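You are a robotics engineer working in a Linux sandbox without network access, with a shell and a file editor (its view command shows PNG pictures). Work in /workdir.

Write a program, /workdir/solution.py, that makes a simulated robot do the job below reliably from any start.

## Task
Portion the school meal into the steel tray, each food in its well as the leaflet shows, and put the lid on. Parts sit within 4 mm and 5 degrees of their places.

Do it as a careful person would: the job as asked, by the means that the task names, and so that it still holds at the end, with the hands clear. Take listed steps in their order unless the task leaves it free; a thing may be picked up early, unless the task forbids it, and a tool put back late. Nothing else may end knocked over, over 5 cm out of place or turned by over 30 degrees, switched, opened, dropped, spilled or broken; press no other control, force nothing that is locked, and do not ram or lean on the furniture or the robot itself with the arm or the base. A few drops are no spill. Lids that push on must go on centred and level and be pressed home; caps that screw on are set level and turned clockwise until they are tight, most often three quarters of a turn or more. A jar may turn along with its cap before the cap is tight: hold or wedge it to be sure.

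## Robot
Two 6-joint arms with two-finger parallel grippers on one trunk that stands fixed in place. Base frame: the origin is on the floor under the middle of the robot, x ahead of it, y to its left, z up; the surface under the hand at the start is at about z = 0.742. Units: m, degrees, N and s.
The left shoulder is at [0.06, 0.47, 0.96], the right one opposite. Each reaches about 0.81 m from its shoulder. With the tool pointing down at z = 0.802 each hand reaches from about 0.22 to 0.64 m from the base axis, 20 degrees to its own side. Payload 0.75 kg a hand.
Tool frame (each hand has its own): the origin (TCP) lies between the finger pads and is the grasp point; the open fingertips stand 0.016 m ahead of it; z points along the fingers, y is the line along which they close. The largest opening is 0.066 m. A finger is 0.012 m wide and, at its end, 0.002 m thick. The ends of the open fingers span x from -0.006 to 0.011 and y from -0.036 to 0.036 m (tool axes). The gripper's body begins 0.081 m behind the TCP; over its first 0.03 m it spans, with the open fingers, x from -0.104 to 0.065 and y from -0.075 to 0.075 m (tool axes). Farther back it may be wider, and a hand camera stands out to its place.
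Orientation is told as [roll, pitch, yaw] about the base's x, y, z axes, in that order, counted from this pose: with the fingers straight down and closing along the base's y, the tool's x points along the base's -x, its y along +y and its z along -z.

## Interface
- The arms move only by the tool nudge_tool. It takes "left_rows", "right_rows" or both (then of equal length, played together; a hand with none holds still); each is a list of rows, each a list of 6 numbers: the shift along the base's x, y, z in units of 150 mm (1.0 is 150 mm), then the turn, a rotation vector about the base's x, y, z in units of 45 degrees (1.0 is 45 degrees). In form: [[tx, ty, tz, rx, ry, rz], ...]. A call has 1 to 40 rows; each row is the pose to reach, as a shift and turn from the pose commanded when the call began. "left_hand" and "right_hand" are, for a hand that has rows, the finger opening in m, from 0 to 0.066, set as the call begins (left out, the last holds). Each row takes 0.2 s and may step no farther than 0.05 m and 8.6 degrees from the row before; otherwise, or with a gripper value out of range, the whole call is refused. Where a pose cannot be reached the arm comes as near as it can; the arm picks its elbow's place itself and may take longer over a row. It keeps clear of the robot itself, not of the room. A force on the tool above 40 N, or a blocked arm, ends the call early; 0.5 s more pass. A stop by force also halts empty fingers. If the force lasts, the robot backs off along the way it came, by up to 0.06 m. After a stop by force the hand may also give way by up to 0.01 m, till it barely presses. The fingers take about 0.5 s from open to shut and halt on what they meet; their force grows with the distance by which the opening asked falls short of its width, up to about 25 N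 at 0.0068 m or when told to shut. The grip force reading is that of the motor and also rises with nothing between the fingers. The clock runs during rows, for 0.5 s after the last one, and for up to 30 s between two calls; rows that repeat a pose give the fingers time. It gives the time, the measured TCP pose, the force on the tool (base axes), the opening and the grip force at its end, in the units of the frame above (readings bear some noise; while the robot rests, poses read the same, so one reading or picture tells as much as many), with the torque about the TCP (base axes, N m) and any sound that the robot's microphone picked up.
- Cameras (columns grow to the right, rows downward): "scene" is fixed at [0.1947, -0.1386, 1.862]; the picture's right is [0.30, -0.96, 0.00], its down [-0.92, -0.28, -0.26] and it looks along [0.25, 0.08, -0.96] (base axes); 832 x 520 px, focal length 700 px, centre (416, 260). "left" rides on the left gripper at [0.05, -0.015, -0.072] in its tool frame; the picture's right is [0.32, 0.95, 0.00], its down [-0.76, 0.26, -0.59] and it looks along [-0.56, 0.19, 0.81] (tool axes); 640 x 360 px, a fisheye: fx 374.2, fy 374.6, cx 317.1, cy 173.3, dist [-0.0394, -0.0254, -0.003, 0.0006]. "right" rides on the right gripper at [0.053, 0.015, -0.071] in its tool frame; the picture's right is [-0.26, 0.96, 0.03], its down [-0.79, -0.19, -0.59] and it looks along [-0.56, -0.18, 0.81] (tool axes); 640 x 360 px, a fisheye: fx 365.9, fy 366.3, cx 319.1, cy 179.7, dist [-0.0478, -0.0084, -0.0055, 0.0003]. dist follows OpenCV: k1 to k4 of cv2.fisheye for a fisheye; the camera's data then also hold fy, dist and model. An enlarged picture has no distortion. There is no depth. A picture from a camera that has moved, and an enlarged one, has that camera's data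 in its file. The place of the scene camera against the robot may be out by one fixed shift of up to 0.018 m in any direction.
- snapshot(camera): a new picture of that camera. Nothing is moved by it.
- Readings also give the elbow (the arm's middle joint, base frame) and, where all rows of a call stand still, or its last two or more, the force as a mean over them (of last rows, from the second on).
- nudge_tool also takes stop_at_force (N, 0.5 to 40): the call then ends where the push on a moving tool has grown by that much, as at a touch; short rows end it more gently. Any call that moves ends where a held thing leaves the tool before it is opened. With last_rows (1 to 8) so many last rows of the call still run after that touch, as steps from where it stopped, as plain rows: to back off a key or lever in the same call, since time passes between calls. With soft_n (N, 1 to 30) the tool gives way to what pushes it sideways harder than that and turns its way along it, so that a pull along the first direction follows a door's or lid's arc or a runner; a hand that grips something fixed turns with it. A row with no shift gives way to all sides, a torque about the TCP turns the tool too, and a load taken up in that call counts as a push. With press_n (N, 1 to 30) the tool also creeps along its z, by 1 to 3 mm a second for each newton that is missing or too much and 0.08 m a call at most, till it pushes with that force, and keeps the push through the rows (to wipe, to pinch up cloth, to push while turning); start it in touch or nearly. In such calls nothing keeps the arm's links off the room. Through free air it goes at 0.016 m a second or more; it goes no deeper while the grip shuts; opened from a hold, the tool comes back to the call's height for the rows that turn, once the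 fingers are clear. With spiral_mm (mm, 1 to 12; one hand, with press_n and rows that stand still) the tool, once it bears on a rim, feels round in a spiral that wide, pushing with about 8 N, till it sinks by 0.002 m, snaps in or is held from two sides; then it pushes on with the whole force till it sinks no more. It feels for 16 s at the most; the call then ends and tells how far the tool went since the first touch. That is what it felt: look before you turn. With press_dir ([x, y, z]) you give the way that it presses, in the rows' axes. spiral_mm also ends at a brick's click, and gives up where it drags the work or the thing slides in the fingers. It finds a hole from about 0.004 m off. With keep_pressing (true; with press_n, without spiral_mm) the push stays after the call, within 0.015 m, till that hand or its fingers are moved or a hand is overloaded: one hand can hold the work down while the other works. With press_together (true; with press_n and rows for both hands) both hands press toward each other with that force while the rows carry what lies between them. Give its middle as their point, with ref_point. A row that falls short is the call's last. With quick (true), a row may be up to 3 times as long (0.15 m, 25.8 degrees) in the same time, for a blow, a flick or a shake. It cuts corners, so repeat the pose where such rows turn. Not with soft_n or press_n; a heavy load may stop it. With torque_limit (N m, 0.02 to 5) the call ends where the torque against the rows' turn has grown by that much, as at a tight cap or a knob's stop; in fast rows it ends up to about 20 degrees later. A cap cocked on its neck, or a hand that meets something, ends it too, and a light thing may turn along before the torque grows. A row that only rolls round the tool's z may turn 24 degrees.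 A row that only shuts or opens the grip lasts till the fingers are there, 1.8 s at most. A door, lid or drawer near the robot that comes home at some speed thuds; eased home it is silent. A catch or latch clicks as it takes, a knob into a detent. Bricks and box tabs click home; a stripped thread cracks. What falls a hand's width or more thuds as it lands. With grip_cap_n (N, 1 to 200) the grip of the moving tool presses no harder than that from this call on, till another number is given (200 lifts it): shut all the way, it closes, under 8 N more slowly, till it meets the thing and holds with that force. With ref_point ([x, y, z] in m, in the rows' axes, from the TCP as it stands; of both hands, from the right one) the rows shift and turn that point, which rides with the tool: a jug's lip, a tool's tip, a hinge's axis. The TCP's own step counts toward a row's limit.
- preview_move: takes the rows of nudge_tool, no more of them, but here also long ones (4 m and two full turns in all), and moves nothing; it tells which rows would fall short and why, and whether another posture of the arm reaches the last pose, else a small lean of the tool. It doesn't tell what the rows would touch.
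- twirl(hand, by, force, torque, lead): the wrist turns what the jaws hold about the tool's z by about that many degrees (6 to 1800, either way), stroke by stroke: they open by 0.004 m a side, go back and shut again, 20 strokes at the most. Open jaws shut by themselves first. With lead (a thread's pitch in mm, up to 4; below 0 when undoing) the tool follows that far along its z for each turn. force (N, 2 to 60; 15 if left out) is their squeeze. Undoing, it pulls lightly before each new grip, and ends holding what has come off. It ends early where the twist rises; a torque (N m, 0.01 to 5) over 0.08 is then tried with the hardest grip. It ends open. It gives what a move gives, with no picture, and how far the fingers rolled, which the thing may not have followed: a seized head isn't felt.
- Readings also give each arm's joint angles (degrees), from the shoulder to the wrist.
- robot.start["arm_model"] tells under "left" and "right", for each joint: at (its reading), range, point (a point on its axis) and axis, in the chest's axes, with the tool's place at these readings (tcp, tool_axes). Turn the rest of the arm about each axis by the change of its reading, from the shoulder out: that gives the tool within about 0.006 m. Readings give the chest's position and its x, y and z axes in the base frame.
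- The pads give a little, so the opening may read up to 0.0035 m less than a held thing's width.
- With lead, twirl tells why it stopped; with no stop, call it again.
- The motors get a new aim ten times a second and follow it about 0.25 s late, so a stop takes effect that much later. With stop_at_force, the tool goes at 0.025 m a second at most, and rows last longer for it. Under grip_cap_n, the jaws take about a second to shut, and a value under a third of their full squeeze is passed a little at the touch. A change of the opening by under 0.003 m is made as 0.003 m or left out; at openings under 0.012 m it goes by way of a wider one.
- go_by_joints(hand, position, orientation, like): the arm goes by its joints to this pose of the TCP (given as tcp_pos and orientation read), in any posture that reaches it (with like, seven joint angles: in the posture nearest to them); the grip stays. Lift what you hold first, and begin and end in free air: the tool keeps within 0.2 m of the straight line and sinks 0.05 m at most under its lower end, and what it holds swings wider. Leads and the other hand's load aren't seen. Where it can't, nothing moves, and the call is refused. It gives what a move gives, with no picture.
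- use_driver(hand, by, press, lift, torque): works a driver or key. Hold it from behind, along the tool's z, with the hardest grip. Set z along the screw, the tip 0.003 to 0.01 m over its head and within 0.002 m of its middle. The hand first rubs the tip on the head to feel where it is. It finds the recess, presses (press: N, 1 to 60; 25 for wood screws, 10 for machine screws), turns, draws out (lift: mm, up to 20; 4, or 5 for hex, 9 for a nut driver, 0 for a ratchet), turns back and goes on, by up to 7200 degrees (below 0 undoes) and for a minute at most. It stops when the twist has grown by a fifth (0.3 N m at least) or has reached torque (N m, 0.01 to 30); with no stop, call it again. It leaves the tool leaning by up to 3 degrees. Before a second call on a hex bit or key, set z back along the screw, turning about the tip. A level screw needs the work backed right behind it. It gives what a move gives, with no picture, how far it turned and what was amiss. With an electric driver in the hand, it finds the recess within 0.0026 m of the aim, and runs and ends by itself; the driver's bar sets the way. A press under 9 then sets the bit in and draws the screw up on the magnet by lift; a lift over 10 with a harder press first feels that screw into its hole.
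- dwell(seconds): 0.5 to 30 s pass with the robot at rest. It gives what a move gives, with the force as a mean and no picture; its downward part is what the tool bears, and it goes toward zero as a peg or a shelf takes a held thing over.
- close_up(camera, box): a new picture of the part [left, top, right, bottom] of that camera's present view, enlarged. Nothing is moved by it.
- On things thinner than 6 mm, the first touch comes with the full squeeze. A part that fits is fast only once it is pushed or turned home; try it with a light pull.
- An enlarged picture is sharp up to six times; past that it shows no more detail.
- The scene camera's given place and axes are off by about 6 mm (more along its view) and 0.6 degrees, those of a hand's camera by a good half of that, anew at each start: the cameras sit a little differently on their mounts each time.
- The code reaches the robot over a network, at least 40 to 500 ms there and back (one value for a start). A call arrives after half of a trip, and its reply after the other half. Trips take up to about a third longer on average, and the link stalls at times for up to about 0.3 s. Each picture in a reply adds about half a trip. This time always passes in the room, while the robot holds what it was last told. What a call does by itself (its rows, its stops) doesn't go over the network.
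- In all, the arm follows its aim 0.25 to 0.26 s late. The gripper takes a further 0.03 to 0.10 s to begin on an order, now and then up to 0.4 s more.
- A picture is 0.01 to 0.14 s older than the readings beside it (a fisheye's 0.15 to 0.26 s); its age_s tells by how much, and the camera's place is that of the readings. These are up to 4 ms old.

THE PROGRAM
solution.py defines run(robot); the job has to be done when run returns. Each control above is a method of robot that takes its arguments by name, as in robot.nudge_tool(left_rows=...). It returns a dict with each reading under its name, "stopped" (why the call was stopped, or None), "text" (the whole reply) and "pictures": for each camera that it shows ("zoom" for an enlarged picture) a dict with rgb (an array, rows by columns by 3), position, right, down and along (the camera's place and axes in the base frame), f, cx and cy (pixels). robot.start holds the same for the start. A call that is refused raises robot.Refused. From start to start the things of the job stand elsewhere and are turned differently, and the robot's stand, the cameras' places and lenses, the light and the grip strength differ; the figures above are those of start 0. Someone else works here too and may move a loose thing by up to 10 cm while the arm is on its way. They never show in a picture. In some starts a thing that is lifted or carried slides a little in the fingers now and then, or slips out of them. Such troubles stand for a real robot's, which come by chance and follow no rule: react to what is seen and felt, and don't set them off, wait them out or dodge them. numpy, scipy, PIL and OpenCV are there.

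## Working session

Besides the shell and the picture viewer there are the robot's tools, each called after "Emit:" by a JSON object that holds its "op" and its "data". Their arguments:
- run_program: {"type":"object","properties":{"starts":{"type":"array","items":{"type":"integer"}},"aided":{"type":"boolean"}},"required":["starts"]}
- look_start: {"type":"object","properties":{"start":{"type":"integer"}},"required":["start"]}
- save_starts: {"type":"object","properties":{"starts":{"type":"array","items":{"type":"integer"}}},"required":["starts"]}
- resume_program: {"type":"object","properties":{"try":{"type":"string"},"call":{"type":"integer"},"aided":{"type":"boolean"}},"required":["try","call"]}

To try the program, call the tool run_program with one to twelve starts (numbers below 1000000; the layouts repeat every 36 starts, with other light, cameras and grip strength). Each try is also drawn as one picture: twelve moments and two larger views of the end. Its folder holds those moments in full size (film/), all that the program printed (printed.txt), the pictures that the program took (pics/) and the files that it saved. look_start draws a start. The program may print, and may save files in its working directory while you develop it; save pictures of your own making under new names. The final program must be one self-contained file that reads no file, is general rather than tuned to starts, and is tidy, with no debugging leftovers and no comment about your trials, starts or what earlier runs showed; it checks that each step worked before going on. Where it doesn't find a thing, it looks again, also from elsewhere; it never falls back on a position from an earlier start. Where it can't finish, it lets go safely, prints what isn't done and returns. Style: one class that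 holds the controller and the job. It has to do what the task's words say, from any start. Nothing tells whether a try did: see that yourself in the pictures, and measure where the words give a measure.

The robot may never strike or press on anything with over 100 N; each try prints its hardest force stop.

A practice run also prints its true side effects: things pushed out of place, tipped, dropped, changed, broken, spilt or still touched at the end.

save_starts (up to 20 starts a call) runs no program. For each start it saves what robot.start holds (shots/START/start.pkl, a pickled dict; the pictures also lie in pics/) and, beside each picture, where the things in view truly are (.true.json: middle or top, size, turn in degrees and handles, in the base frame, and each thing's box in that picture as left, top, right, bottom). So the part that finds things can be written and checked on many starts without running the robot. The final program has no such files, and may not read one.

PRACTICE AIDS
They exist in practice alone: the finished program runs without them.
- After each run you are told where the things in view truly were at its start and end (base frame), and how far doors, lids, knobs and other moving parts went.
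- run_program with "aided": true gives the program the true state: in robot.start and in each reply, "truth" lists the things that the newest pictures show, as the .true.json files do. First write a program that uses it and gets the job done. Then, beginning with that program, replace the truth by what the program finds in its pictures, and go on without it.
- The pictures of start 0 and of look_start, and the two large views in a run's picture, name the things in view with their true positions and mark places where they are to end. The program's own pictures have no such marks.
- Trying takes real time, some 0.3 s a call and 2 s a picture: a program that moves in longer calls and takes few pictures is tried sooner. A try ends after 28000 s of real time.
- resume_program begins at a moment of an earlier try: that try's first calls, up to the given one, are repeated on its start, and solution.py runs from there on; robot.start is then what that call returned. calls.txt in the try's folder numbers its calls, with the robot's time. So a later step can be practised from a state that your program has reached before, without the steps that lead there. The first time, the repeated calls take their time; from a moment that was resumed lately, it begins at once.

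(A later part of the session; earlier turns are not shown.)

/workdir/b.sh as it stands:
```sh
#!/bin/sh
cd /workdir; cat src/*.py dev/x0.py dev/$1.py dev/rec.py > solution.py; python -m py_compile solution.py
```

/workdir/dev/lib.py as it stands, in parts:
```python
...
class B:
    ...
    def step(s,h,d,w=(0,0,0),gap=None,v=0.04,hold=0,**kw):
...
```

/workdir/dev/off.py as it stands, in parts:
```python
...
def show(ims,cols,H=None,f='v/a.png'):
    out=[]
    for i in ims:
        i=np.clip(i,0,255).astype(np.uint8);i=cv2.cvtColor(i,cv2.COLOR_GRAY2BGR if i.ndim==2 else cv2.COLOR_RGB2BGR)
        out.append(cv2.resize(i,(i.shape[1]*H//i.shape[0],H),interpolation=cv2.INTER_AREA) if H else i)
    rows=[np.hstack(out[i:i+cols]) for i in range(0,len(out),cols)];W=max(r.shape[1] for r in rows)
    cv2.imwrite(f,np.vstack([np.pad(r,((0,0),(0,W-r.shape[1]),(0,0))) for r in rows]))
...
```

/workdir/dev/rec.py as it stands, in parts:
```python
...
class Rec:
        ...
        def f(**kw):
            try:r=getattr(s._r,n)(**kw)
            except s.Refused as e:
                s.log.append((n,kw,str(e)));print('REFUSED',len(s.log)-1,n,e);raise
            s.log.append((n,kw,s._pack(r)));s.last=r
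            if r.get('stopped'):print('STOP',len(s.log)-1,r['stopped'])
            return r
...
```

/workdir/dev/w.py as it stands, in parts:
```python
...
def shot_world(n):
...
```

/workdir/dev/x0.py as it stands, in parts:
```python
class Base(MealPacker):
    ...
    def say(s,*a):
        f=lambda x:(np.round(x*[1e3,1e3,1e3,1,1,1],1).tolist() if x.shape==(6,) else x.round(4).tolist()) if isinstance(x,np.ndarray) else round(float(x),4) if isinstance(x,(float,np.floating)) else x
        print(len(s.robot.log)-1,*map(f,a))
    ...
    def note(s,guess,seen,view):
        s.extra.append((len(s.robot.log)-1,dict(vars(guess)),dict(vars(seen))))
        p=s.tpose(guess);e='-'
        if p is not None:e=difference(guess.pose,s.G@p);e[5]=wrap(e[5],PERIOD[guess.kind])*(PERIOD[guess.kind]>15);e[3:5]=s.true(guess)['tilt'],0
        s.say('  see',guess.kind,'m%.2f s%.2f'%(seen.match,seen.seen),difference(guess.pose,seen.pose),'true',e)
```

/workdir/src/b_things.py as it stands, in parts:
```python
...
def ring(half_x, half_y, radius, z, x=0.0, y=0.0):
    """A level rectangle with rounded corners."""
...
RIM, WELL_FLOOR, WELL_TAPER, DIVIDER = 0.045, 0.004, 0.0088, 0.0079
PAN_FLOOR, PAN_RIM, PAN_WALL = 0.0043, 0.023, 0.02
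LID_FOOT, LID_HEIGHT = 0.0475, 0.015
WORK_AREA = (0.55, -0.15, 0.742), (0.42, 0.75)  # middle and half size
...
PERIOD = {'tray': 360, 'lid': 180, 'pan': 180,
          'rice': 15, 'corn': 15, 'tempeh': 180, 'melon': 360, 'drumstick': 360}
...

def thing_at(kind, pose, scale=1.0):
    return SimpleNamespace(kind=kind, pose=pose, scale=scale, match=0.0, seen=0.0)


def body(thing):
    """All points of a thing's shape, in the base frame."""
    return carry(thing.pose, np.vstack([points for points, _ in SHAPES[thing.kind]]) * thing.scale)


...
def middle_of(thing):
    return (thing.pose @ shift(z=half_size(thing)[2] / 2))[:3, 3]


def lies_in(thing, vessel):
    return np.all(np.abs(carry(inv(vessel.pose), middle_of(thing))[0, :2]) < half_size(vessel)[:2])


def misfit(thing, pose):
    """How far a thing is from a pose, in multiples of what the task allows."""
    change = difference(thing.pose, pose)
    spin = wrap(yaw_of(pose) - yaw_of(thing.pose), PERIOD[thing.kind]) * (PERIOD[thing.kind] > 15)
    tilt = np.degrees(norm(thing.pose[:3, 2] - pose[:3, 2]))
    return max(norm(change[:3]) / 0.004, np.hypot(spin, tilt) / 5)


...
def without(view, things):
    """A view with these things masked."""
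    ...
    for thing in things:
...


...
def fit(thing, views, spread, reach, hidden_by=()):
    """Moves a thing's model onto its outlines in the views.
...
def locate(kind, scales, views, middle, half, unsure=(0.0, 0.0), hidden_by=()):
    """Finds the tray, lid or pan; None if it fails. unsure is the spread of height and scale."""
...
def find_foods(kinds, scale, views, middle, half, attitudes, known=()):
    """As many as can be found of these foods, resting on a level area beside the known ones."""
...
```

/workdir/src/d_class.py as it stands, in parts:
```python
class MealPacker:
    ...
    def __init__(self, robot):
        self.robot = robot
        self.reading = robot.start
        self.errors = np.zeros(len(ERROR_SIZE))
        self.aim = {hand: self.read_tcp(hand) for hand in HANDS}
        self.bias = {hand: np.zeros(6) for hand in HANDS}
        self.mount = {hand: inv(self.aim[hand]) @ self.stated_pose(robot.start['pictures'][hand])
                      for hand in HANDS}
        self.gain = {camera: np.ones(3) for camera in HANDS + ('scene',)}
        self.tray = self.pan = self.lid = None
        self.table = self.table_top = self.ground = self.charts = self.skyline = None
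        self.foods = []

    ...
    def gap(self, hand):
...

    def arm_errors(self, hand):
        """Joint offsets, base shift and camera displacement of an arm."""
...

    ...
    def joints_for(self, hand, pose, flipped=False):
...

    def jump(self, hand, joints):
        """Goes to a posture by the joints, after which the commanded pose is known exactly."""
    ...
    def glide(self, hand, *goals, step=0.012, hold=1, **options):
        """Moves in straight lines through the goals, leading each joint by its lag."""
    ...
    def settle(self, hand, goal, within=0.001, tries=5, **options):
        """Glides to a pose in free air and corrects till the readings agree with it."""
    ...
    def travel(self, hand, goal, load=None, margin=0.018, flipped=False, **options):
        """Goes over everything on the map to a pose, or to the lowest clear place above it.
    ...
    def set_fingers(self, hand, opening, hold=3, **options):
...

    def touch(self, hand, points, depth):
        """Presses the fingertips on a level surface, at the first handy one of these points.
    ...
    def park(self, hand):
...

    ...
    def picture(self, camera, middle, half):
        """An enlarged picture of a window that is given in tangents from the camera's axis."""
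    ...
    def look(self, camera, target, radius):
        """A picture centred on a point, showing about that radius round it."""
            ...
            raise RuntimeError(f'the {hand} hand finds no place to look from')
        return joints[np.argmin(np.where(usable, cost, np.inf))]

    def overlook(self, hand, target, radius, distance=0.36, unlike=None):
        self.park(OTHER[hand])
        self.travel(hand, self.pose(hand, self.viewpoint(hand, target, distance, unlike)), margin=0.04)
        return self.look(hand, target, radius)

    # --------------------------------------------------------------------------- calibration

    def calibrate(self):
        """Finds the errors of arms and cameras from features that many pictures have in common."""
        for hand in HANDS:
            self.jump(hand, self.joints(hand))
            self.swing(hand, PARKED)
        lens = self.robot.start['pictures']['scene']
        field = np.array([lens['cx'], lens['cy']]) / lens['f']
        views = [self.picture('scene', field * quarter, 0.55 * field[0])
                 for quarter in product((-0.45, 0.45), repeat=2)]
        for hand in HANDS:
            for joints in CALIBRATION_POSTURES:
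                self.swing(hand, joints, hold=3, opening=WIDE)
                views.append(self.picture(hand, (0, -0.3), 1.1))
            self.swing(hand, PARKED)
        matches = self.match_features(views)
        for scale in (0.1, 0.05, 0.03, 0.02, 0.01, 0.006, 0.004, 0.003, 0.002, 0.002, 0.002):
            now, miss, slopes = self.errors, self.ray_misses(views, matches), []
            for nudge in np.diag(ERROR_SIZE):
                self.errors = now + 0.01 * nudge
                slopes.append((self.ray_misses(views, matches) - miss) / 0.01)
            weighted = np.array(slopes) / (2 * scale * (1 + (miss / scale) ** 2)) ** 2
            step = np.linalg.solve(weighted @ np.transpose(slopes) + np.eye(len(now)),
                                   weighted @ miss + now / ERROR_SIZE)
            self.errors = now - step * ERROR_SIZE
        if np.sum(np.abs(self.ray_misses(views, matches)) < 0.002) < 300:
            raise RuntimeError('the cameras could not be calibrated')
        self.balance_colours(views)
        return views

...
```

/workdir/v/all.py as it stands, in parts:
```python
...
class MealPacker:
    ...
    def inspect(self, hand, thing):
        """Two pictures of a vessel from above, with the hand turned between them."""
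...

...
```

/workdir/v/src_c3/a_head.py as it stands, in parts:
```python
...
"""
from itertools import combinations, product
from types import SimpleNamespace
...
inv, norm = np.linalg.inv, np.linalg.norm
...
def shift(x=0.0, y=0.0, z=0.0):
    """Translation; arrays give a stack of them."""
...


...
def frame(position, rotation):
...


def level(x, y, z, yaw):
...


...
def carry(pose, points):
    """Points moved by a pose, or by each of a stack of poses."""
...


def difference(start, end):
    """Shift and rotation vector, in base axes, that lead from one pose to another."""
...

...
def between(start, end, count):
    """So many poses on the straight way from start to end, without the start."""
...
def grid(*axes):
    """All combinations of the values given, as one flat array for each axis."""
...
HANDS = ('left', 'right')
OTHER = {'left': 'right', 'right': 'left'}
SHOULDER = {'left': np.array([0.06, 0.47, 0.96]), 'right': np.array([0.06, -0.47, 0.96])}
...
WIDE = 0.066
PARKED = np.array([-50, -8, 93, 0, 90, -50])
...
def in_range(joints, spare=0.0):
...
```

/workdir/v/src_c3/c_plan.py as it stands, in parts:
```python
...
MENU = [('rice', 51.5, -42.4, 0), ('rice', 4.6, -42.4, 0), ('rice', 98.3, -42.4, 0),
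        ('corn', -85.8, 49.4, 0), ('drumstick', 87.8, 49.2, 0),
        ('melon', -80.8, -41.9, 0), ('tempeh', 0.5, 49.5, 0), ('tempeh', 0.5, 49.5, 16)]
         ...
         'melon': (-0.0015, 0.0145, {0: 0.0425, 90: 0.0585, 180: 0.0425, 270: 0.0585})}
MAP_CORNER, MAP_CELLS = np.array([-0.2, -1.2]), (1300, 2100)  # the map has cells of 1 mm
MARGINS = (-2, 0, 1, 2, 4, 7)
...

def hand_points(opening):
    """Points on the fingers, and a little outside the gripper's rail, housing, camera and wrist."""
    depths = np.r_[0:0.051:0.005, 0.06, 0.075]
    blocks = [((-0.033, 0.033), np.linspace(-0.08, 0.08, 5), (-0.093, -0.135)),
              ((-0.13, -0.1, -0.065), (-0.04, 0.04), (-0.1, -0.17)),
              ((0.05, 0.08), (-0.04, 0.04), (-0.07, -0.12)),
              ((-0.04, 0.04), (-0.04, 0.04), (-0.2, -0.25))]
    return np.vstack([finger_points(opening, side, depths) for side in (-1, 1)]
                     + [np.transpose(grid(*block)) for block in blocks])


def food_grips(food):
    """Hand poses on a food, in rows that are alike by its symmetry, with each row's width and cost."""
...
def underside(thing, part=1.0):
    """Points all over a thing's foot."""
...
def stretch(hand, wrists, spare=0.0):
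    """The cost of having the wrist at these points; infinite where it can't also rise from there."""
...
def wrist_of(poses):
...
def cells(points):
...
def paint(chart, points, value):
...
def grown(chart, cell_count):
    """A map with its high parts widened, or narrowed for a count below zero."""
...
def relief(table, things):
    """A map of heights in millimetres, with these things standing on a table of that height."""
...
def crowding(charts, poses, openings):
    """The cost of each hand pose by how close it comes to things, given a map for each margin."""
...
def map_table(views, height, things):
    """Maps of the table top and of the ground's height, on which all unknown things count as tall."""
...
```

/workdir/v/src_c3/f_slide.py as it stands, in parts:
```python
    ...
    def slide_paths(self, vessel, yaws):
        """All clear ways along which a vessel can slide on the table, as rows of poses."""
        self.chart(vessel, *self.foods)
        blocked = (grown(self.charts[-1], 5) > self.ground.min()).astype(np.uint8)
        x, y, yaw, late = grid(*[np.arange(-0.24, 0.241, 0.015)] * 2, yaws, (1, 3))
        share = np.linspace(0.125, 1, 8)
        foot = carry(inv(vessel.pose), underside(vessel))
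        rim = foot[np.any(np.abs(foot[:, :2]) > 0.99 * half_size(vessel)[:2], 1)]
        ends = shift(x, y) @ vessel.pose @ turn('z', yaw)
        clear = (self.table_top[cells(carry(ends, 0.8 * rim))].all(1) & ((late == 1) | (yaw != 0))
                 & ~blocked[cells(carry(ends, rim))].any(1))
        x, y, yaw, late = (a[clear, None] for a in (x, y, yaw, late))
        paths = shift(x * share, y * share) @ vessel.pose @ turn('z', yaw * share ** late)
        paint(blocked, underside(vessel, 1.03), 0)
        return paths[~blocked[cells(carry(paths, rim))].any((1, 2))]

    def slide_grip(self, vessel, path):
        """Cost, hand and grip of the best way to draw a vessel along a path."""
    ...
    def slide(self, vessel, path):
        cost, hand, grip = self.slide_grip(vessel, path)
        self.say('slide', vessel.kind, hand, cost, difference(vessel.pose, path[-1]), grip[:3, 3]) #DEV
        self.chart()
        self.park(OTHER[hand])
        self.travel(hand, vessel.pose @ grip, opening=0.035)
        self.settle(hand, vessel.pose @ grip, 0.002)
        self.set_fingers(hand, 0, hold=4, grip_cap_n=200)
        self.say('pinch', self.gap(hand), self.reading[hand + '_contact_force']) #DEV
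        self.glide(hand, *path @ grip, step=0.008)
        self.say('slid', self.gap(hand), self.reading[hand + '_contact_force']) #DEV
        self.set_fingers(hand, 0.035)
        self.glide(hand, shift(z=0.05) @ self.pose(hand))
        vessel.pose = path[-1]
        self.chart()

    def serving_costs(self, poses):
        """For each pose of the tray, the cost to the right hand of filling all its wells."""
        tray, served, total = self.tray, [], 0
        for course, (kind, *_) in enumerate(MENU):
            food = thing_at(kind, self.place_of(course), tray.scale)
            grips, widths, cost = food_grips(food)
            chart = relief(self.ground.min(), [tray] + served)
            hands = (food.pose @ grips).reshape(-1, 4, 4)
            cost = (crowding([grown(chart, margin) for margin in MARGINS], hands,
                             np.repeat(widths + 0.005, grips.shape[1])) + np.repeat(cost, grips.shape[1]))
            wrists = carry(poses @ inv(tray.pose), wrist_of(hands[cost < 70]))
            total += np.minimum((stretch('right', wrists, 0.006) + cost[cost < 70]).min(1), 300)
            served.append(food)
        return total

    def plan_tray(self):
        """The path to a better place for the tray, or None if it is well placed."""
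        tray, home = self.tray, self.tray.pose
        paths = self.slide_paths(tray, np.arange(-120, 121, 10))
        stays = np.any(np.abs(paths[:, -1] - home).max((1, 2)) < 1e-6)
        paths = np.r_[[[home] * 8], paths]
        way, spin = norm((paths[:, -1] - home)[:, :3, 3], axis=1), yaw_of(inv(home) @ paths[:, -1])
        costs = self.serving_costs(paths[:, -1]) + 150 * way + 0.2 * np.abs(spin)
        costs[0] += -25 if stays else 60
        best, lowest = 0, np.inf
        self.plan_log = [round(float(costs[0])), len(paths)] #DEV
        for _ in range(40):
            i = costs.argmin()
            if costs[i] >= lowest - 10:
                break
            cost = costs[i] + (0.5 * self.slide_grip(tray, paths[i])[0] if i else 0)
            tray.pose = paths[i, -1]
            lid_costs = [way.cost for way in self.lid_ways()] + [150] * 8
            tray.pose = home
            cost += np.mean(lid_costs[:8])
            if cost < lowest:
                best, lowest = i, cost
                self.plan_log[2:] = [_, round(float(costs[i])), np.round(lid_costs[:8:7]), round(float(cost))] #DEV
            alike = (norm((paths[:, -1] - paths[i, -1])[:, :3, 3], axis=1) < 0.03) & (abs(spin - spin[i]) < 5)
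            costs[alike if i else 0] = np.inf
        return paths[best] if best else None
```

View /workdir/v/a.png

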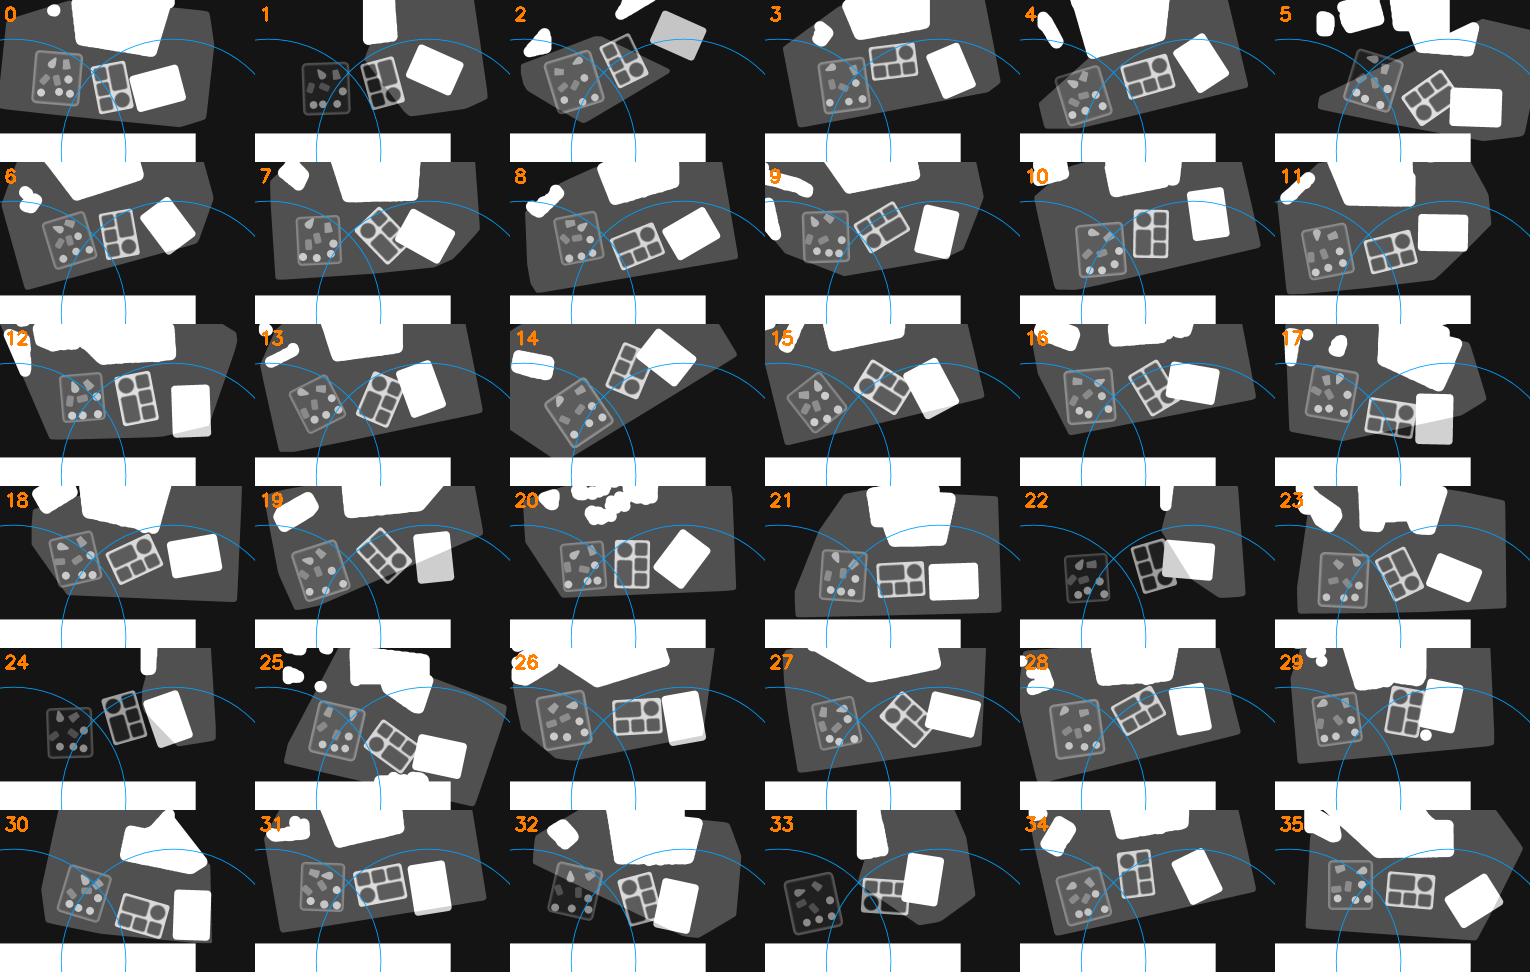

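```bash
cd /workdir && cat > src/e_job.py <<'E'

    # ------------------------------------------------------------------------- keeping track

    def chart(self, *left_out):
        """Maps all things but these."""
        things = [self.pan, self.tray] + sorted(self.foods + [self.lid], key=lambda t: t.pose[2, 3])
        chart = relief(self.ground.min(), [thing for thing in things if thing not in left_out])
        self.charts = [grown(np.maximum(chart, self.ground), margin) for margin in MARGINS]
        self.skyline = np.maximum(grown(chart, 18), grown(self.ground, -8))

    def find_vessels(self, views):
        """Finds lid, tray and pan anywhere on the table, and maps the table."""
        (x, y, z), half = WORK_AREA
        middle, unsure = np.array([x, y, self.table or z]), 0 if self.table else 0.01
        lid = locate('lid', [1], views, middle + [0, 0, LID_FOOT], half, (unsure + 0.002, 0.03))
        pan = locate('pan', [0.95, 1.04], views, middle, half, (unsure, 0.04))
        tray = lid and locate('tray', [lid.scale], views, middle, half, (unsure, 0.02), [lid])
        if not (tray and pan):
            raise RuntimeError('tray, lid and pan were not all found')
        self.lid, self.pan, self.tray = lid, pan, tray
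        self.table_top, self.ground = map_table(views, pan.pose[2, 3], [tray, pan, lid])
        self.chart()
        self.say('vessels', *[x for t in (tray, pan, lid) for x in (t.pose[2, 3], t.scale)]) #DEV

    def feel_table(self, hand):
        """The table's height, from a light touch near the tray."""
        middle = self.tray.pose[:3, 3]
        points = middle + np.transpose(grid(*[np.arange(-0.36, 0.37, 0.03)] * 2, [0]))
        bare = grown(self.table_top & (self.charts[-1] == self.ground.min()), -45)
        points = points[(bare[cells(points)] > 0) & (norm(points - SHOULDER[hand], axis=1) < 0.7)]
        height = self.touch(hand, points[np.argsort(norm(points - middle, axis=1))[:80]], 0.004)
        self.park(hand)
        return height

    def relocate(self, vessel, pose):
        """Notes a vessel's new pose; the food in it has gone along."""
        for food in self.foods:
            if vessel is not self.lid and lies_in(food, vessel):
                food.pose = pose @ inv(vessel.pose) @ food.pose
        vessel.pose = pose
        self.chart()

    def confirm(self, vessel, view):
        """Makes sure that a vessel has not been moved; gives its pose as the picture shows it."""
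        seen = fit(vessel, [view], (0.004, 0.004, 0, 0, 0, 1.5, 0), 0.008,
                   [self.lid] if vessel is self.tray else [])
        self.note(vessel, seen, view) #DEV
        if seen.match < 0.35 or norm(body(seen) - body(vessel), axis=1).mean() > 0.005:
            raise RuntimeError(f'the {vessel.kind} is no longer where it was')
        return seen.pose

    def refind(self, hand, vessel):
        """Measures a vessel afresh, near its last place or else anywhere; gives the pictures."""
        cover = [self.lid] if vessel is self.tray else []
        unsure = (0.003 if vessel is self.lid else 0, 0)
        for _ in range(3):
            views = self.inspect(hand, middle_of(vessel), 0.23)
            foot = vessel.pose[:3, 3]
            found = (locate(vessel.kind, [vessel.scale], views, foot, (0.3, 0.3), unsure, cover)
                     or locate(vessel.kind, [vessel.scale], views + self.scene_pictures(),
                               (*WORK_AREA[0][:2], foot[2]), WORK_AREA[1], unsure, cover))
            if found:
                self.note(vessel, found, None) #DEV
                self.relocate(vessel, found.pose)
                if norm(found.pose[:3, 3] - foot) < 0.04:
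                    return views
        raise RuntimeError(f'the {vessel.kind} was not found')

    def measure(self, food, views, reach=0.006, spread=(0.003, 0.003, 0.0005, 0, 0, 4, 0)):
        """A food as these pictures show it, near its last known pose."""
        def in_front(other, eye):
            return (norm(middle_of(other) - middle_of(food)) > 0.03
                    and norm(middle_of(other) - eye) < norm(middle_of(food) - eye))
        views = [without(view, [f for f in self.foods if in_front(f, view.pose[:3, 3])])
                 for view in views]
        seen = fit(food, views, np.multiply(spread, [1, 1, 1, 1, 1, PERIOD[food.kind] > 15, 1]), reach)
        self.note(food, seen, views) #DEV
        return seen

    def measure_served(self, foods, views):
        """Brings the poses of foods in the tray up to date, as far as they are in view."""
        for food in foods:
            if not any(lies_in(f, food) and f.pose[2, 3] > food.pose[2, 3] for f in self.foods):
                seen = self.measure(food, views)
                if seen.match > 0.25:
                    food.pose = seen.pose
                elif seen.seen > 0.8:
                    self.foods.remove(food)

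    def missing(self):
        kinds = Counter(kind for kind, *_ in MENU) - Counter(food.kind for food in self.foods)
        return list(kinds.elements())

    def survey(self):
        """Finds the vessels and all the food afresh."""
        self.foods = [food for food in self.foods if lies_in(food, self.tray)]
        self.refind('right', self.lid)
        views = self.refind('right', self.tray)
        self.measure_served(list(self.foods), views)
        views = self.refind('left', self.pan)
        self.foods += find_foods(self.missing(), self.tray.scale, views,
                                 self.pan.pose[:3, 3] + [0, 0, PAN_FLOOR], (0.19, 0.19), [np.eye(4)])
        self.chart()
        if self.missing():
            raise RuntimeError(f'not found: {", ".join(self.missing())}')

    # ----------------------------------------------------------------------- planning the food

    def place_of(self, course):
        _, x, y, z = MENU[course]
        return self.tray.pose @ shift(*np.array([x, y, z + 1000 * WELL_FLOOR]) * self.tray.scale / 1000)

    def effort(self, hand, poses, openings, flipped=False):
        """The cost of each hand pose, by the arm's posture and by nearness to things on the map."""
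        joints = self.joints_for(hand, poses, flipped)
        cost = stretch(hand, wrist_of(poses) - self.arm_errors(hand)[1]) + np.abs(joints[..., 5]) / 200
        able = np.isfinite(cost) & in_range(joints) & (np.abs(joints[..., 4]) > 10)
        cost[able] += crowding(self.charts, poses[able], np.broadcast_to(openings, able.shape)[able])
        return np.where(able, cost, np.inf)

    def transfers(self, hand, food, start, ends):
        """The best way to take a food from a pose to each of several others."""
        grips, widths, cost = food_grips(food)
        openings = widths + 0.005
        taking = cost[:, None] + self.effort(hand, start @ grips, openings)
        rows = np.argsort(taking.min(1))[:70]
        putting = self.effort(hand, np.array(ends)[:, None, None] @ grips[rows], openings[rows])
        ways = []
        for end, costs in zip(ends, putting + taking[rows].min(1)[:, None]):
            row, last = np.unravel_index(costs.argmin(), costs.shape)
            grip = grips[rows[row], taking[rows[row]].argmin()]
            ways.append(SimpleNamespace(hand=hand, food=food, cost=costs.min(), grip=grip,
                                        width=widths[rows[row], 0],
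                                        goal=end @ grips[rows[row], last] @ inv(grip)))
        return ways

    def free_places(self, food):
        """Poses on the pan's floor where a food has room."""
        x, y, yaw = grid(*[np.arange(-0.14, 0.14, 0.007)] * 2, np.arange(0, PERIOD[food.kind], 15))
        poses = self.pan.pose @ level(x, y, PAN_FLOOR, yaw)
        edge = carry(poses, 1.1 * carry(inv(food.pose), body(food))[::3])
        return poses[np.all(np.abs(self.charts[-2][cells(edge)] - 1000 * poses[0, 2, 3]) < 1.5, 1)]

    def plan_move(self, food, place):
        """The next transfer that brings a food to its place: directly, or to a spot in the pan
        from which the right hand can fetch it."""
        self.chart(food)
        ways = [self.transfers(hand, food, food.pose, [place])[0] for hand in HANDS]
        if min(way.cost for way in ways) > 12:
            stops = self.free_places(food)
            left, right = (norm(stops[:, :2, 3] - SHOULDER[hand][:2], axis=1) for hand in HANDS)
            handiest = np.argsort(np.maximum(left - 0.03, right))[:40 * PERIOD[food.kind] // 15]
            stops = stops[handiest[::max(PERIOD[food.kind] // 51, 1)]]
            for way, onward in zip(self.transfers('left', food, food.pose, stops),
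                                   self.transfers('right', food, place, stops)):
                way.cost = 0.5 * way.cost + onward.cost + 12
                ways.append(way)
        return cheapest(ways)

    def plan_room(self, wanted, place):
        """The transfer that best clears another food out of the way of one of those wanted."""
        foods, ways = self.foods, []
        for other in [food for food in foods if lies_in(food, self.pan)]:
            self.foods = [food for food in foods if food is not other]
            then = cheapest([self.plan_move(food, place) for food in wanted if food is not other])
            self.foods = foods
            if np.isfinite(then.cost):
                self.chart(other)
                ends = self.free_places(other)
                room = np.min([norm((ends - pose)[:, :3, 3], axis=1) for pose in
                               [then.goal, other.pose] + [food.pose for food in foods]], 0)
                for way in self.transfers('left', other, other.pose, ends[np.argsort(-room)[:400:5]]):
                    way.cost = 0.3 * way.cost + then.cost + 15
                    ways.append(way)
        return cheapest(ways)

    # ------------------------------------------------------------------------ moving the food

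    def gripped(self, hand, held, reach, spread):
        """A held food as the hand's camera shows it, with its pose in the hand's frame."""
        view = self.look(hand, (self.pose(hand) @ held.pose)[:3, 3] + [0, 0, 0.012], 0.07)
        seen = self.measure(Thing(held.kind, view.hand_pose @ held.pose, held.scale), [view], reach,
                            spread)
        seen.pose = inv(view.hand_pose) @ seen.pose
        return seen

    def pick(self, way):
        """Grips a food; gives it with its pose in the hand's frame."""
        hand, food = way.hand, way.food
        self.chart()
        self.park(OTHER[hand])
        self.travel(hand, food.pose @ way.grip, opening=WIDE)
        self.foods.remove(food)
        seen = self.measure(food, [self.look(hand, middle_of(food), 0.07)], 0.008)
        if seen.match < (0.25 if lies_in(food, self.tray) else 0.45):
            raise RuntimeError(f'the {food.kind} is no longer where it was')
        food.pose = seen.pose
        self.chart()
        grip = food.pose @ way.grip
        openings = np.minimum(way.width + np.array([0.014, 0.011, 0.008, 0.005]), WIDE)
        costs = np.minimum(crowding(self.charts, np.array([grip] * 4), openings), [400, 300, 200, 100])
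        self.settle(hand, shift(z=self.pose(hand)[2, 3] - grip[2, 3] - 0.012) @ grip, 0.0015,
                    opening=openings[np.argmin(costs + [0, 3, 9, 25])])
        self.settle(hand, grip)
        self.set_fingers(hand, 0, hold=7, grip_cap_n=GENTLE)
        self.say('shut', way.width, self.gap(hand), self.reading[hand + '_grip_force'], difference(grip, self.pose(hand))) #DEV
        if abs(self.gap(hand) - way.width) > 0.01:
            raise RuntimeError(f'the {food.kind} is not between the fingers')
        held = Thing(food.kind, inv(self.pose(hand)) @ food.pose, food.scale)
        held.pose = shift(y=-middle_of(held)[1]) @ held.pose
        seen = self.gripped(hand, held, 0.004, (0.001, 0.001, 0.0003, 0, 0, 2, 0))
        return seen if seen.match > 0.4 else held

    def carry_over(self, hand, held, goal):
        """Brings a held food over its goal; gives its pose in the hand as it is there."""
        self.travel(hand, goal @ inv(held.pose), held)
        vessel = self.tray if lies_in(Thing(held.kind, goal), self.tray) else self.pan
        self.confirm(vessel, self.look('scene', middle_of(vessel), 0.2))
        self.picture(hand, (0, -0.3), 1.1) #DEV
        for reach in (0.006, 0.02):
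            seen = self.gripped(hand, held, reach, np.array([1, 1, 1, 700, 700, 1200, 0]) * reach / 3)
            if seen.match > 0.3 and self.gap(hand) > EMPTY:
                return seen
        raise RuntimeError(f'the {held.kind} has slipped')

    def set_down(self, hand, held, goal):
        """Lowers a held food onto its goal and leaves it there."""
        pose = shift(z=0.001) @ goal @ inv(held.pose)
        self.settle(hand, shift(z=self.pose(hand)[2, 3] - pose[2, 3] - 0.012) @ pose, 0.0015)
        self.settle(hand, shift(z=0.005) @ pose, 0.0008)
        self.gripped(hand, held, 0.004, (0.002, 0.002, 0.002, 1, 1, 2, 0)) #DEV
        self.glide(hand, pose, hold=2)
        self.say('down', difference(pose, self.pose(hand))) #DEV
        self.set_fingers(hand, self.gap(hand) + 0.007)
        self.foods.append(Thing(held.kind, goal, held.scale))
        self.chart()
        self.glide(hand, shift(z=0.055) @ pose)
        self.set_fingers(hand, WIDE)

    def transfer(self, way):
        """Moves a food as planned and sees how it lies; if that fails, it goes back where it was."""
        self.say('==', way.food.kind, way.hand, way.cost, 'lean %.0f' % np.degrees(np.arccos(-way.grip[2, 2]))) #DEV
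        hand, held = way.hand, self.pick(way)
        try:
            self.set_down(hand, self.carry_over(hand, held, way.goal), way.goal)
        except RuntimeError:
            if EMPTY < self.gap(hand) < way.width + 0.002:
                self.travel(hand, way.food.pose @ inv(held.pose), held)
                self.set_down(hand, held, way.food.pose)
            raise
        food = self.foods[-1]
        views = [self.look(hand, middle_of(food), 0.08)]
        if lies_in(food, self.tray):
            views.append(self.overlook(hand, middle_of(self.tray), 0.2, 0.3))
            self.relocate(self.tray, self.confirm(self.tray, views[1]))
            near = [f for f in self.foods if norm(middle_of(f) - middle_of(food)) < 0.06]
            self.measure_served(near, views)
        else:
            seen = self.measure(food, views)
            food.pose = seen.pose if seen.match > 0.45 else food.pose
        if self.missing():
            raise RuntimeError(f'the {self.missing()[0]} does not lie as it was put')
E
python - <<'E'
p='src/f_slide.py';s=open(p).read()
a=s.index("    def serving_costs");b=s.index("    def plan_tray")
s=s[:a]+'''    def reach_costs(self, food, things, moves):
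        """For each hand, the least cost of gripping a food among things, after each move of them all."""
        grips, widths, cost = food_grips(food)
        chart, hands = relief(self.ground.min(), things), (food.pose @ grips).reshape(-1, 4, 4)
        cost = np.repeat(cost, grips.shape[1]) + crowding(
            [grown(chart, margin) for margin in MARGINS], hands, np.repeat(widths + 0.005, grips.shape[1]))
        wrists = carry(moves, wrist_of(hands[cost < 70]))
        return [np.min(stretch(hand, wrists, 0.006) + cost[cost < 70], 1, initial=300) for hand in HANDS]

    def serving_costs(self, poses):
        """For each pose of the tray, the cost to the right hand of filling all its wells."""
        meal = [Thing(kind, self.place_of(i), self.tray.scale) for i, (kind, *_) in enumerate(MENU)]
        return sum(self.reach_costs(food, [self.tray] + meal[:i], poses @ inv(self.tray.pose))[1]
                   for i, food in enumerate(meal))

'''+s[b:]+'''
    def plan_pan(self, wanted):
        """The path to a place where the pan's food is handier, or None if there is none."""
        pan = self.pan
        paths = np.r_[[[pan.pose] * 8], self.slide_paths(pan, [0])]
        spots = carry(paths[:, -1], ring(115, 100, 0, 0) * pan.scale)[:, ::7]
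        spots = np.concatenate(np.linspace(spots, np.roll(spots, 1, 1), 8), 1)
        left, right = (norm((spots - SHOULDER[hand])[..., :2], axis=2) for hand in HANDS)
        relay = 12 + (np.maximum(np.maximum(left, right).min(1) - 0.58, 0) / 0.009) ** 2
        costs = 400 * norm((paths[:, -1] - pan.pose)[:, :3, 3], axis=1)
        costs[0] -= 10
        foods = [food for food in self.foods if lies_in(food, pan)]
        for food in foods:
            left, right = self.reach_costs(food, [pan] + [f for f in foods if f is not food],
                                           paths[:, -1] @ inv(pan.pose))
            costs += np.minimum(right, 0.5 * left + relay) * (2 / len(wanted) if food in wanted else 0.5)
        for i in np.argsort(costs)[:12]:
            if costs[i] < costs[0] and np.isfinite(self.slide_grip(pan, paths[i])[0]):
                return paths[i]
        return None
'''
s=s.replace('''        vessel.pose = path[-1]
        self.chart()
''','''        self.relocate(vessel, path[-1])
''')
s=s.replace('''        self.settle(hand, vessel.pose @ grip, 0.002)
''','''        self.confirm(vessel, self.look('scene', middle_of(vessel), 0.2))
        self.settle(hand, vessel.pose @ grip, 0.002)
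''')
s=s.replace('''        self.glide(hand, *path @ grip, step=0.008)
''','''        if not 0.001 < self.gap(hand) < 0.025:
            raise RuntimeError(f'the {vessel.kind} is not between the fingers')
        self.glide(hand, *path @ grip, step=0.008)
''')
s=s.replace('''        x, y, yaw, late = grid(''','''        if vessel is self.tray:
            paint(blocked, underside(Thing('pan', self.pan_home, self.pan.scale), 1.05), 1)
        x, y, yaw, late = grid(''')
open(p,'w').write(s)
p='src/b_things.py';s=open(p).read()
s=s.replace('''def thing_at(kind, pose, scale=1.0):
    return SimpleNamespace(kind=kind, pose=pose, scale=scale, match=0.0, seen=0.0)
''','''def thing_at(kind, pose, scale=1.0):
    """A thing; its token makes it equal to itself alone."""
    return SimpleNamespace(token=object(), kind=kind, pose=pose, scale=scale, match=0.0, seen=0.0)
''')
open(p,'w').write(s)
p='src/c_plan.py';s=open(p).read()
s=s.replace('''def hand_points(opening):''','''def cheapest(ways):
    return min(ways, key=lambda way: way.cost, default=SimpleNamespace(cost=np.inf))


def hand_points(opening):''')
s=s.replace("MAP_CORNER, MAP_CELLS =","GENTLE, EMPTY = 5, 0.02  # the grip on food in newtons; the opening under which none is held\nMAP_CORNER, MAP_CELLS =")
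open(p,'w').write(s)
p='src/a_head.py';s=open(p).read()
s=s.replace("from itertools","from collections import Counter\nfrom itertools")
open(p,'w').write(s)
p='src/d_class.py';s=open(p).read()
s=s.replace('''        lens = self.robot.start['pictures']['scene']
        field = np.array([lens['cx'], lens['cy']]) / lens['f']
        views = [self.picture('scene', field * quarter, 0.55 * field[0])
                 for quarter in product((-0.45, 0.45), repeat=2)]
''','''        views = self.scene_pictures()
''')
s=s.replace('''    # --------------------------------------------------------------------------- calibration
''','''    def inspect(self, hand, target, radius):
        """Two pictures from above with the hand turned between them, and one by the scene camera."""
        first = self.overlook(hand, target, radius)
        second = self.overlook(hand, target, radius, unlike=first.joints)
        self.park(hand)
        return [first, second, self.look('scene', target, radius)]

    def scene_pictures(self):
        """The scene camera's whole view, in four enlarged quarters."""
        lens = self.robot.start['pictures']['scene']
        field = np.array([lens['cx'], lens['cy']]) / lens['f']
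        return [self.picture('scene', field * quarter, 0.55 * field[0])
                for quarter in product((-0.45, 0.45), repeat=2)]

    # --------------------------------------------------------------------------- calibration
''')
s=s.replace("self.tray = self.pan = self.lid = None","self.tray = self.pan = self.pan_home = self.lid = None")
open(p,'w').write(s)
import re,glob
for p in glob.glob('src/*.py'):
    s=open(p).read();open(p,'w').write(re.sub(r'\bThing\(','thing_at(',s))
E
cat > src/h_run.py <<'E'

    # ------------------------------------------------------------------------------- the job

    def set_up(self):
        views = self.calibrate()
        self.find_vessels(views)
        self.table = self.feel_table('right')
        self.say('table', self.table, self.feel_table('left')) #DEV
        self.find_vessels(views)
        self.pan_home = self.pan.pose

    def serve(self, course):
        """Brings one food to its place, and sets it again while it lies there too inexactly."""
        limits = [0.9, 0.6, 0.7, 0.8, 0.9, 0.9]
        for _ in range(12):
            place = self.place_of(course)
            taken = [self.place_of(other) for other in range(len(MENU)) if other != course]
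            wanted = [food for food in self.foods if food.kind == MENU[course][0]
                      and all(misfit(food, pose) > 2 for pose in taken)]
            wanted = [food for food in wanted if norm((food.pose - place)[:3, 3]) < 0.04] or wanted
            if any(misfit(food, place) < limits[0] for food in wanted):
                return
            if len(limits) == 1:
                break
            way = cheapest([self.plan_move(food, place) for food in wanted])
            path = self.plan_pan(wanted) if way.cost > AWKWARD else None
            if path is not None:
                self.slide(self.pan, path)
                self.survey()
                continue
            if way.cost > AWKWARD:
                way = cheapest([way, self.plan_room(wanted, place)])
            if not np.isfinite(way.cost):
                raise RuntimeError(f'no way was found to serve the {MENU[course][0]}')
            self.transfer(way)
            if lies_in(self.foods[-1], self.tray):
                limits.pop(0)
        raise RuntimeError(f'the {MENU[course][0]} does not lie in its place')

    def portion(self):
        self.survey()
        for _ in range(3):
            path = self.plan_tray()
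            if path is None:
                break
            self.slide(self.tray, path)
            self.refind('right', self.tray)
        for course in range(len(MENU)):
            self.serve(course)
        self.survey()
        for course in range(len(MENU)):
            self.serve(course)
        while misfit(self.pan, self.pan_home) > 4:
            self.slide(self.pan, np.array(between(self.pan.pose, self.pan_home, 8)))
            self.refind('left', self.pan)

    def withdraw(self):
        """Lets go and takes both hands away from the work."""
        for hand in HANDS:
            if self.skyline is not None and np.abs(self.joints(hand) - PARKED).max() > 5:
                self.set_fingers(hand, max(self.gap(hand) + 0.008, 0.035))
                self.park(hand)
                self.jump(hand, PARKED)

    def persist(self, step, tries):
        """Does a step, beginning it anew after any trouble; tells whether it got done."""
        for _ in range(tries):
            try:
                self.withdraw()
                step()
                return True
            except (RuntimeError, self.robot.Refused) as trouble:
                print(f'Trouble: {trouble}')
        return False

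    def run(self):
        steps = [(self.set_up, 3, 'finding the things'), (self.portion, 12, 'portioning the food'),
                 (self.cover, 5, 'putting the lid on')]
        while steps and self.persist(*steps[0][:2]):
            steps.pop(0)
        self.persist(self.withdraw, 2)
        print('Not done: ' + ', '.join(step[2] for step in steps) if steps else 'The meal is packed.')
E
sed -i 's/^CROWDING = \(.*\)$/CROWDING = \1\nAWKWARD = 60  # the cost of a move above which it pays to shift other things first/' src/c_plan.py
cat > dev/t16.py <<'E'
"""offline dry run of the planning on saved starts"""
from w import *
def dry(m):
    o=[];m.pan_home=m.pan.pose;g=[thing_at(t.kind,t.pose,t.scale) for t in (m.pan,m.tray)]
    def slide(v,p):
        c,h,_=m.slide_grip(v,p);d=difference(v.pose,p[-1]);o.append('%s(%.0f,%.0f,%.0f %s%.0f)'%(v.kind.upper(),d[0]*1e3,d[1]*1e3,d[5],h[0],c));m.relocate(v,p[-1])
    def transfer(w):
        was=w.food.pose;m.foods.remove(w.food);m.foods.append(w.food);w.food.pose=w.goal
        o.append(('%s%s%.0f'%(w.food.kind[0],'' if w.hand=='right' else 'L',w.cost)) if lies_in(w.food,m.tray) else '>%s%.0f'%(w.food.kind[0],w.cost))
    m.slide,m.transfer,m.survey,m.refind=slide,transfer,lambda:0,lambda *a:0
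    try:m.portion()
    except RuntimeError as e:o.append('FAIL '+str(e))
    return o
if __name__=='__main__':
  for n in list(map(int,sys.argv[1:])) or range(36):
    m=shot_world(n);t0=time.time()
    paint(m.table_top,np.vstack([underside(t,1.15) for t in (m.pan,m.tray)]+[np.c_[np.argwhere(m.table_top[::10,::10])/100+MAP_CORNER,np.zeros(int(m.table_top[::10,::10].sum()))]]),1)
    print(n,*dry(m),'%.0fs'%(time.time()-t0),flush=True)
E
cd dev; export OMP_NUM_THREADS=1 OPENBLAS_NUM_THREADS=1; (python t16.py $(seq 0 17) > ../v/o1.txt 2>&1 &  python t16.py $(seq 18 35) > ../v/o2.txt 2>&1; wait); cat ../v/o1.txt ../v/o2.txt
```

```text
0 TRAY(-60,15,-10 r2) r14 >r25 r13 >r24 r12 cL2 PAN(-90,-30,0 l25) >d59 d47 >m24 m12 tL12 tL2 PAN(90,30,-0 l20) 20s
1 r1 r10 >r12 r0 c2 >d28 d15 >m16 m4 >t21 t8 >t13 t0 8s
2 TRAY(-90,-60,90 r10) r1 r7 >r14 r2 >c17 c5 >d43 d29 >m21 m9 >t24 t12 >t17 t4 10s
3 TRAY(-60,-15,0 r1) r1 r3 >r14 r2 c3 >d37 d15 >m22 m1 >t21 t8 t10 9s
4 r0 r6 >r13 r1 >c14 c2 >d29 d17 >m14 m2 >t21 t9 >t13 t1 9s
5 TRAY(15,45,50 r4) r0 r0 r3 c1 FAIL no way was found to serve the drumstick 9s
6 TRAY(-30,-60,20 r3) r2 >r14 r2 >r14 r2 >c17 c5 >d50 d37 >m30 m11 >t29 t17 >t14 t2 10s
7 TRAY(-60,75,-60 r4) rL5 >r16 r4 rL2 >c27 c15 PAN(-75,-15,0 l33) >d31 d19 >m17 m5 >t25 t13 >t14 t2 PAN(75,15,-0 l28) 17s
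8 r3 r10 >r15 r3 >c19 c7 >d42 d29 >m27 m15 >t41 t29 >t19 t7 8s
9 TRAY(-90,-15,10 r15) r9 >r19 r7 >r19 r7 >c28 c16 PAN(-60,-15,0 l0) >d62 d49 >m24 m12 >t31 t19 >t33 t4 PAN(60,15,0 l19) 23s
10 r0 r1 r7 c4 >d29 d16 >m24 m10 >t20 t8 >t12 t0 6s
11 rL7 r14 rL2 >c29 c17 dL17 PAN(-30,-60,0 l24) >m17 m5 >t22 t10 FAIL no way was found to serve the tempeh 9s
12 r0 r3 >r13 r0 c11 >d31 d17 >m32 m9 >t21 t9 >t13 t1 6s
13 TRAY(-60,15,70 r5) r6 >r18 r6 >r19 r6 >c28 c16 PAN(-45,-45,0 l3) >d37 d17 >m17 m5 >t21 t9 >t36 t1 PAN(45,45,0 l5) 23s
14 TRAY(-135,-30,60 r57) r1 r3 r9 >c13 c1 >d77 d47 >m13 m0 >t20 t8 >t12 t0 12s
15 TRAY(-120,30,50 r6) PAN(-60,-15,0 l1) r14 >r29 r17 >r29 r17 c14 FAIL no way was found to serve the drumstick 15s
16 TRAY(-75,45,-10 r1) r3 >r14 r2 >r14 r1 >c18 c6 PAN(-30,-15,0 l2) >d51 d35 >m14 m1 >t21 t9 >t13 t1 PAN(30,15,0 l19) 12s
17 TRAY(0,45,80 r6) rL0 rL2 rL0 PAN(-105,-30,0 l13) >c19 c7 dL51 >m60 m47 >t32 t19 >t22 t9 PAN(105,30,0 l23) 15s
18 TRAY(-15,0,0 r1) r0 r4 >r14 r1 >c17 c2 >d38 d17 >m35 m10 >t23 t11 >t15 t2 9s
19 TRAY(-45,0,0 r1) r0 r10 >r13 r1 >c14 c2 >d46 d34 >m17 m5 >t29 t17 >t29 t2 13s
20 r6 r9 >r16 r4 c1 >d29 d17 >m31 m10 >t22 t9 >t45 t1 7s
21 r0 r1 >r12 r0 c7 >d28 d15 >m14 m1 >t21 t8 >t13 t0 8s
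22 TRAY(-45,75,-20 r2) r0 r10 >r13 r1 cL6 >d38 d25 >m17 m5 >t22 t9 >t18 t1 18s
23 TRAY(30,15,0 r2) TRAY(45,-30,20 r3) r0 r9 >r13 r1 c5 >d29 d16 >m16 m3 >t21 t8 t12 37s
24 r1 r6 >r12 r0 >c26 c14 >d29 d17 >m27 m15 >t22 t9 >t14 t1 11s
25 r0 r3 >r24 r12 c1 >d46 d15 >m13 m0 >t20 t8 >t12 t0 7s
26 TRAY(-60,15,-10 r1) r13 PAN(-60,-90,0 r4) r6 >r14 r2 >c14 c2 >d30 d16 >m15 m3 >t21 t9 >t13 t1 PAN(60,90,-0 l4) 23s
27 TRAY(-60,60,0 r1) r2 r9 >r14 r2 >c18 c6 >d55 d37 >m24 m11 >t31 t19 >t22 t6 11s
28 TRAY(-90,-30,-10 r10) r6 >r19 r7 >r18 r6 >c26 c14 PAN(-45,-45,0 l10) >d37 d20 >m16 m4 >t21 t9 >t13 t1 PAN(45,45,0 l11) 26s
29 TRAY(-120,45,30 r4) r9 >r22 r10 >r22 r10 >c37 c25 PAN(-60,-60,0 l2) >d41 d27 >m22 m5 >t21 t9 FAIL no way was found to serve the tempeh 20s
30 TRAY(30,15,-40 r4) r0 r3 >r12 r0 c5 FAIL no way was found to serve the drumstick 25s
31 r3 r10 >r16 r4 >c20 c8 >d45 d31 >m34 m22 >t44 t31 >t23 t9 8s
32 TRAY(-15,75,0 r1) r3 >r17 r5 >r16 r4 c16 PAN(-45,0,0 l9) >d46 d34 >m24 m11 >t41 t28 >t23 t6 PAN(45,-0,-0 l27) 16s
33 TRAY(-45,45,-40 r4) rL5 r17 >r19 r7 >c33 c21 PAN(-30,-60,0 r2) >d39 d27 >m17 m4 >t25 t13 >t14 t1 PAN(30,60,0 l2) 24s
34 TRAY(-120,-15,0 r2) r1 r10 >r14 r2 >c17 c5 >d44 d32 >m22 m9 >t29 t17 >t15 t3 29s
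35 r0 r6 >r13 r1 >c14 c2 >d55 d27 >m19 m5 >t26 t13 >t14 t2 9s
```

```bash
cd /workdir/dev
cat > t17.py <<'E'
from t16 import *
I=[]
for n in map(int,sys.argv[1:]):
    m=shot_world(n)
    paint(m.table_top,np.vstack([underside(t,1.15) for t in (m.pan,m.tray)]+[np.c_[np.argwhere(m.table_top[::10,::10])/100+MAP_CORNER,np.zeros(int(m.table_top[::10,::10].sum()))]]),1)
    o=dry(m);k=o[-1].split()[-1];f=[f for f in m.foods if f.kind==k and lies_in(f,m.pan)][0];c=max(i for i,x in enumerate(MENU) if x[0]==k)
    m.chart(f);print(n,k,'take',[m.transfers(h,f,f.pose,[f.pose])[0].cost for h in HANDS],'put',[m.transfers(h,f,m.place_of(c),[m.place_of(c)])[0].cost for h in HANDS],len(m.slide_paths(m.pan,[0])))
    m.chart();im=np.clip((m.charts[1]-m.ground.min())*3+60*m.table_top+20,0,255).astype(np.uint8);im=cv2.cvtColor(im,cv2.COLOR_GRAY2RGB)
    for h in HANDS:
        for r in (595,660):cv2.circle(im,[int(x) for x in cells(SHOULDER[h])[::-1]],r,(0,160,255),2)
    I.append(im[1050:300:-1,1650:650:-1])
show(I,3,360)
E
python t17.py 5 11 15 29 30
```

```text
5 drumstick take [np.float64(inf), np.float64(86.33064617188336)] put [np.float64(inf), np.float64(30.29624560138787)] 72
11 tempeh take [np.float64(inf), np.float64(inf)] put [np.float64(16.58616028733971), np.float64(0.5724154350272606)] 177
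15 drumstick take [np.float64(0.49252838099863216), np.float64(inf)] put [np.float64(inf), np.float64(17.162672550142627)] 114
29 tempeh take [np.float64(inf), np.float64(inf)] put [np.float64(inf), np.float64(0.46524001483688704)] 153
30 drumstick take [np.float64(inf), np.float64(13.27487774767729)] put [np.float64(inf), np.float64(31.490491822886316)] 208
```

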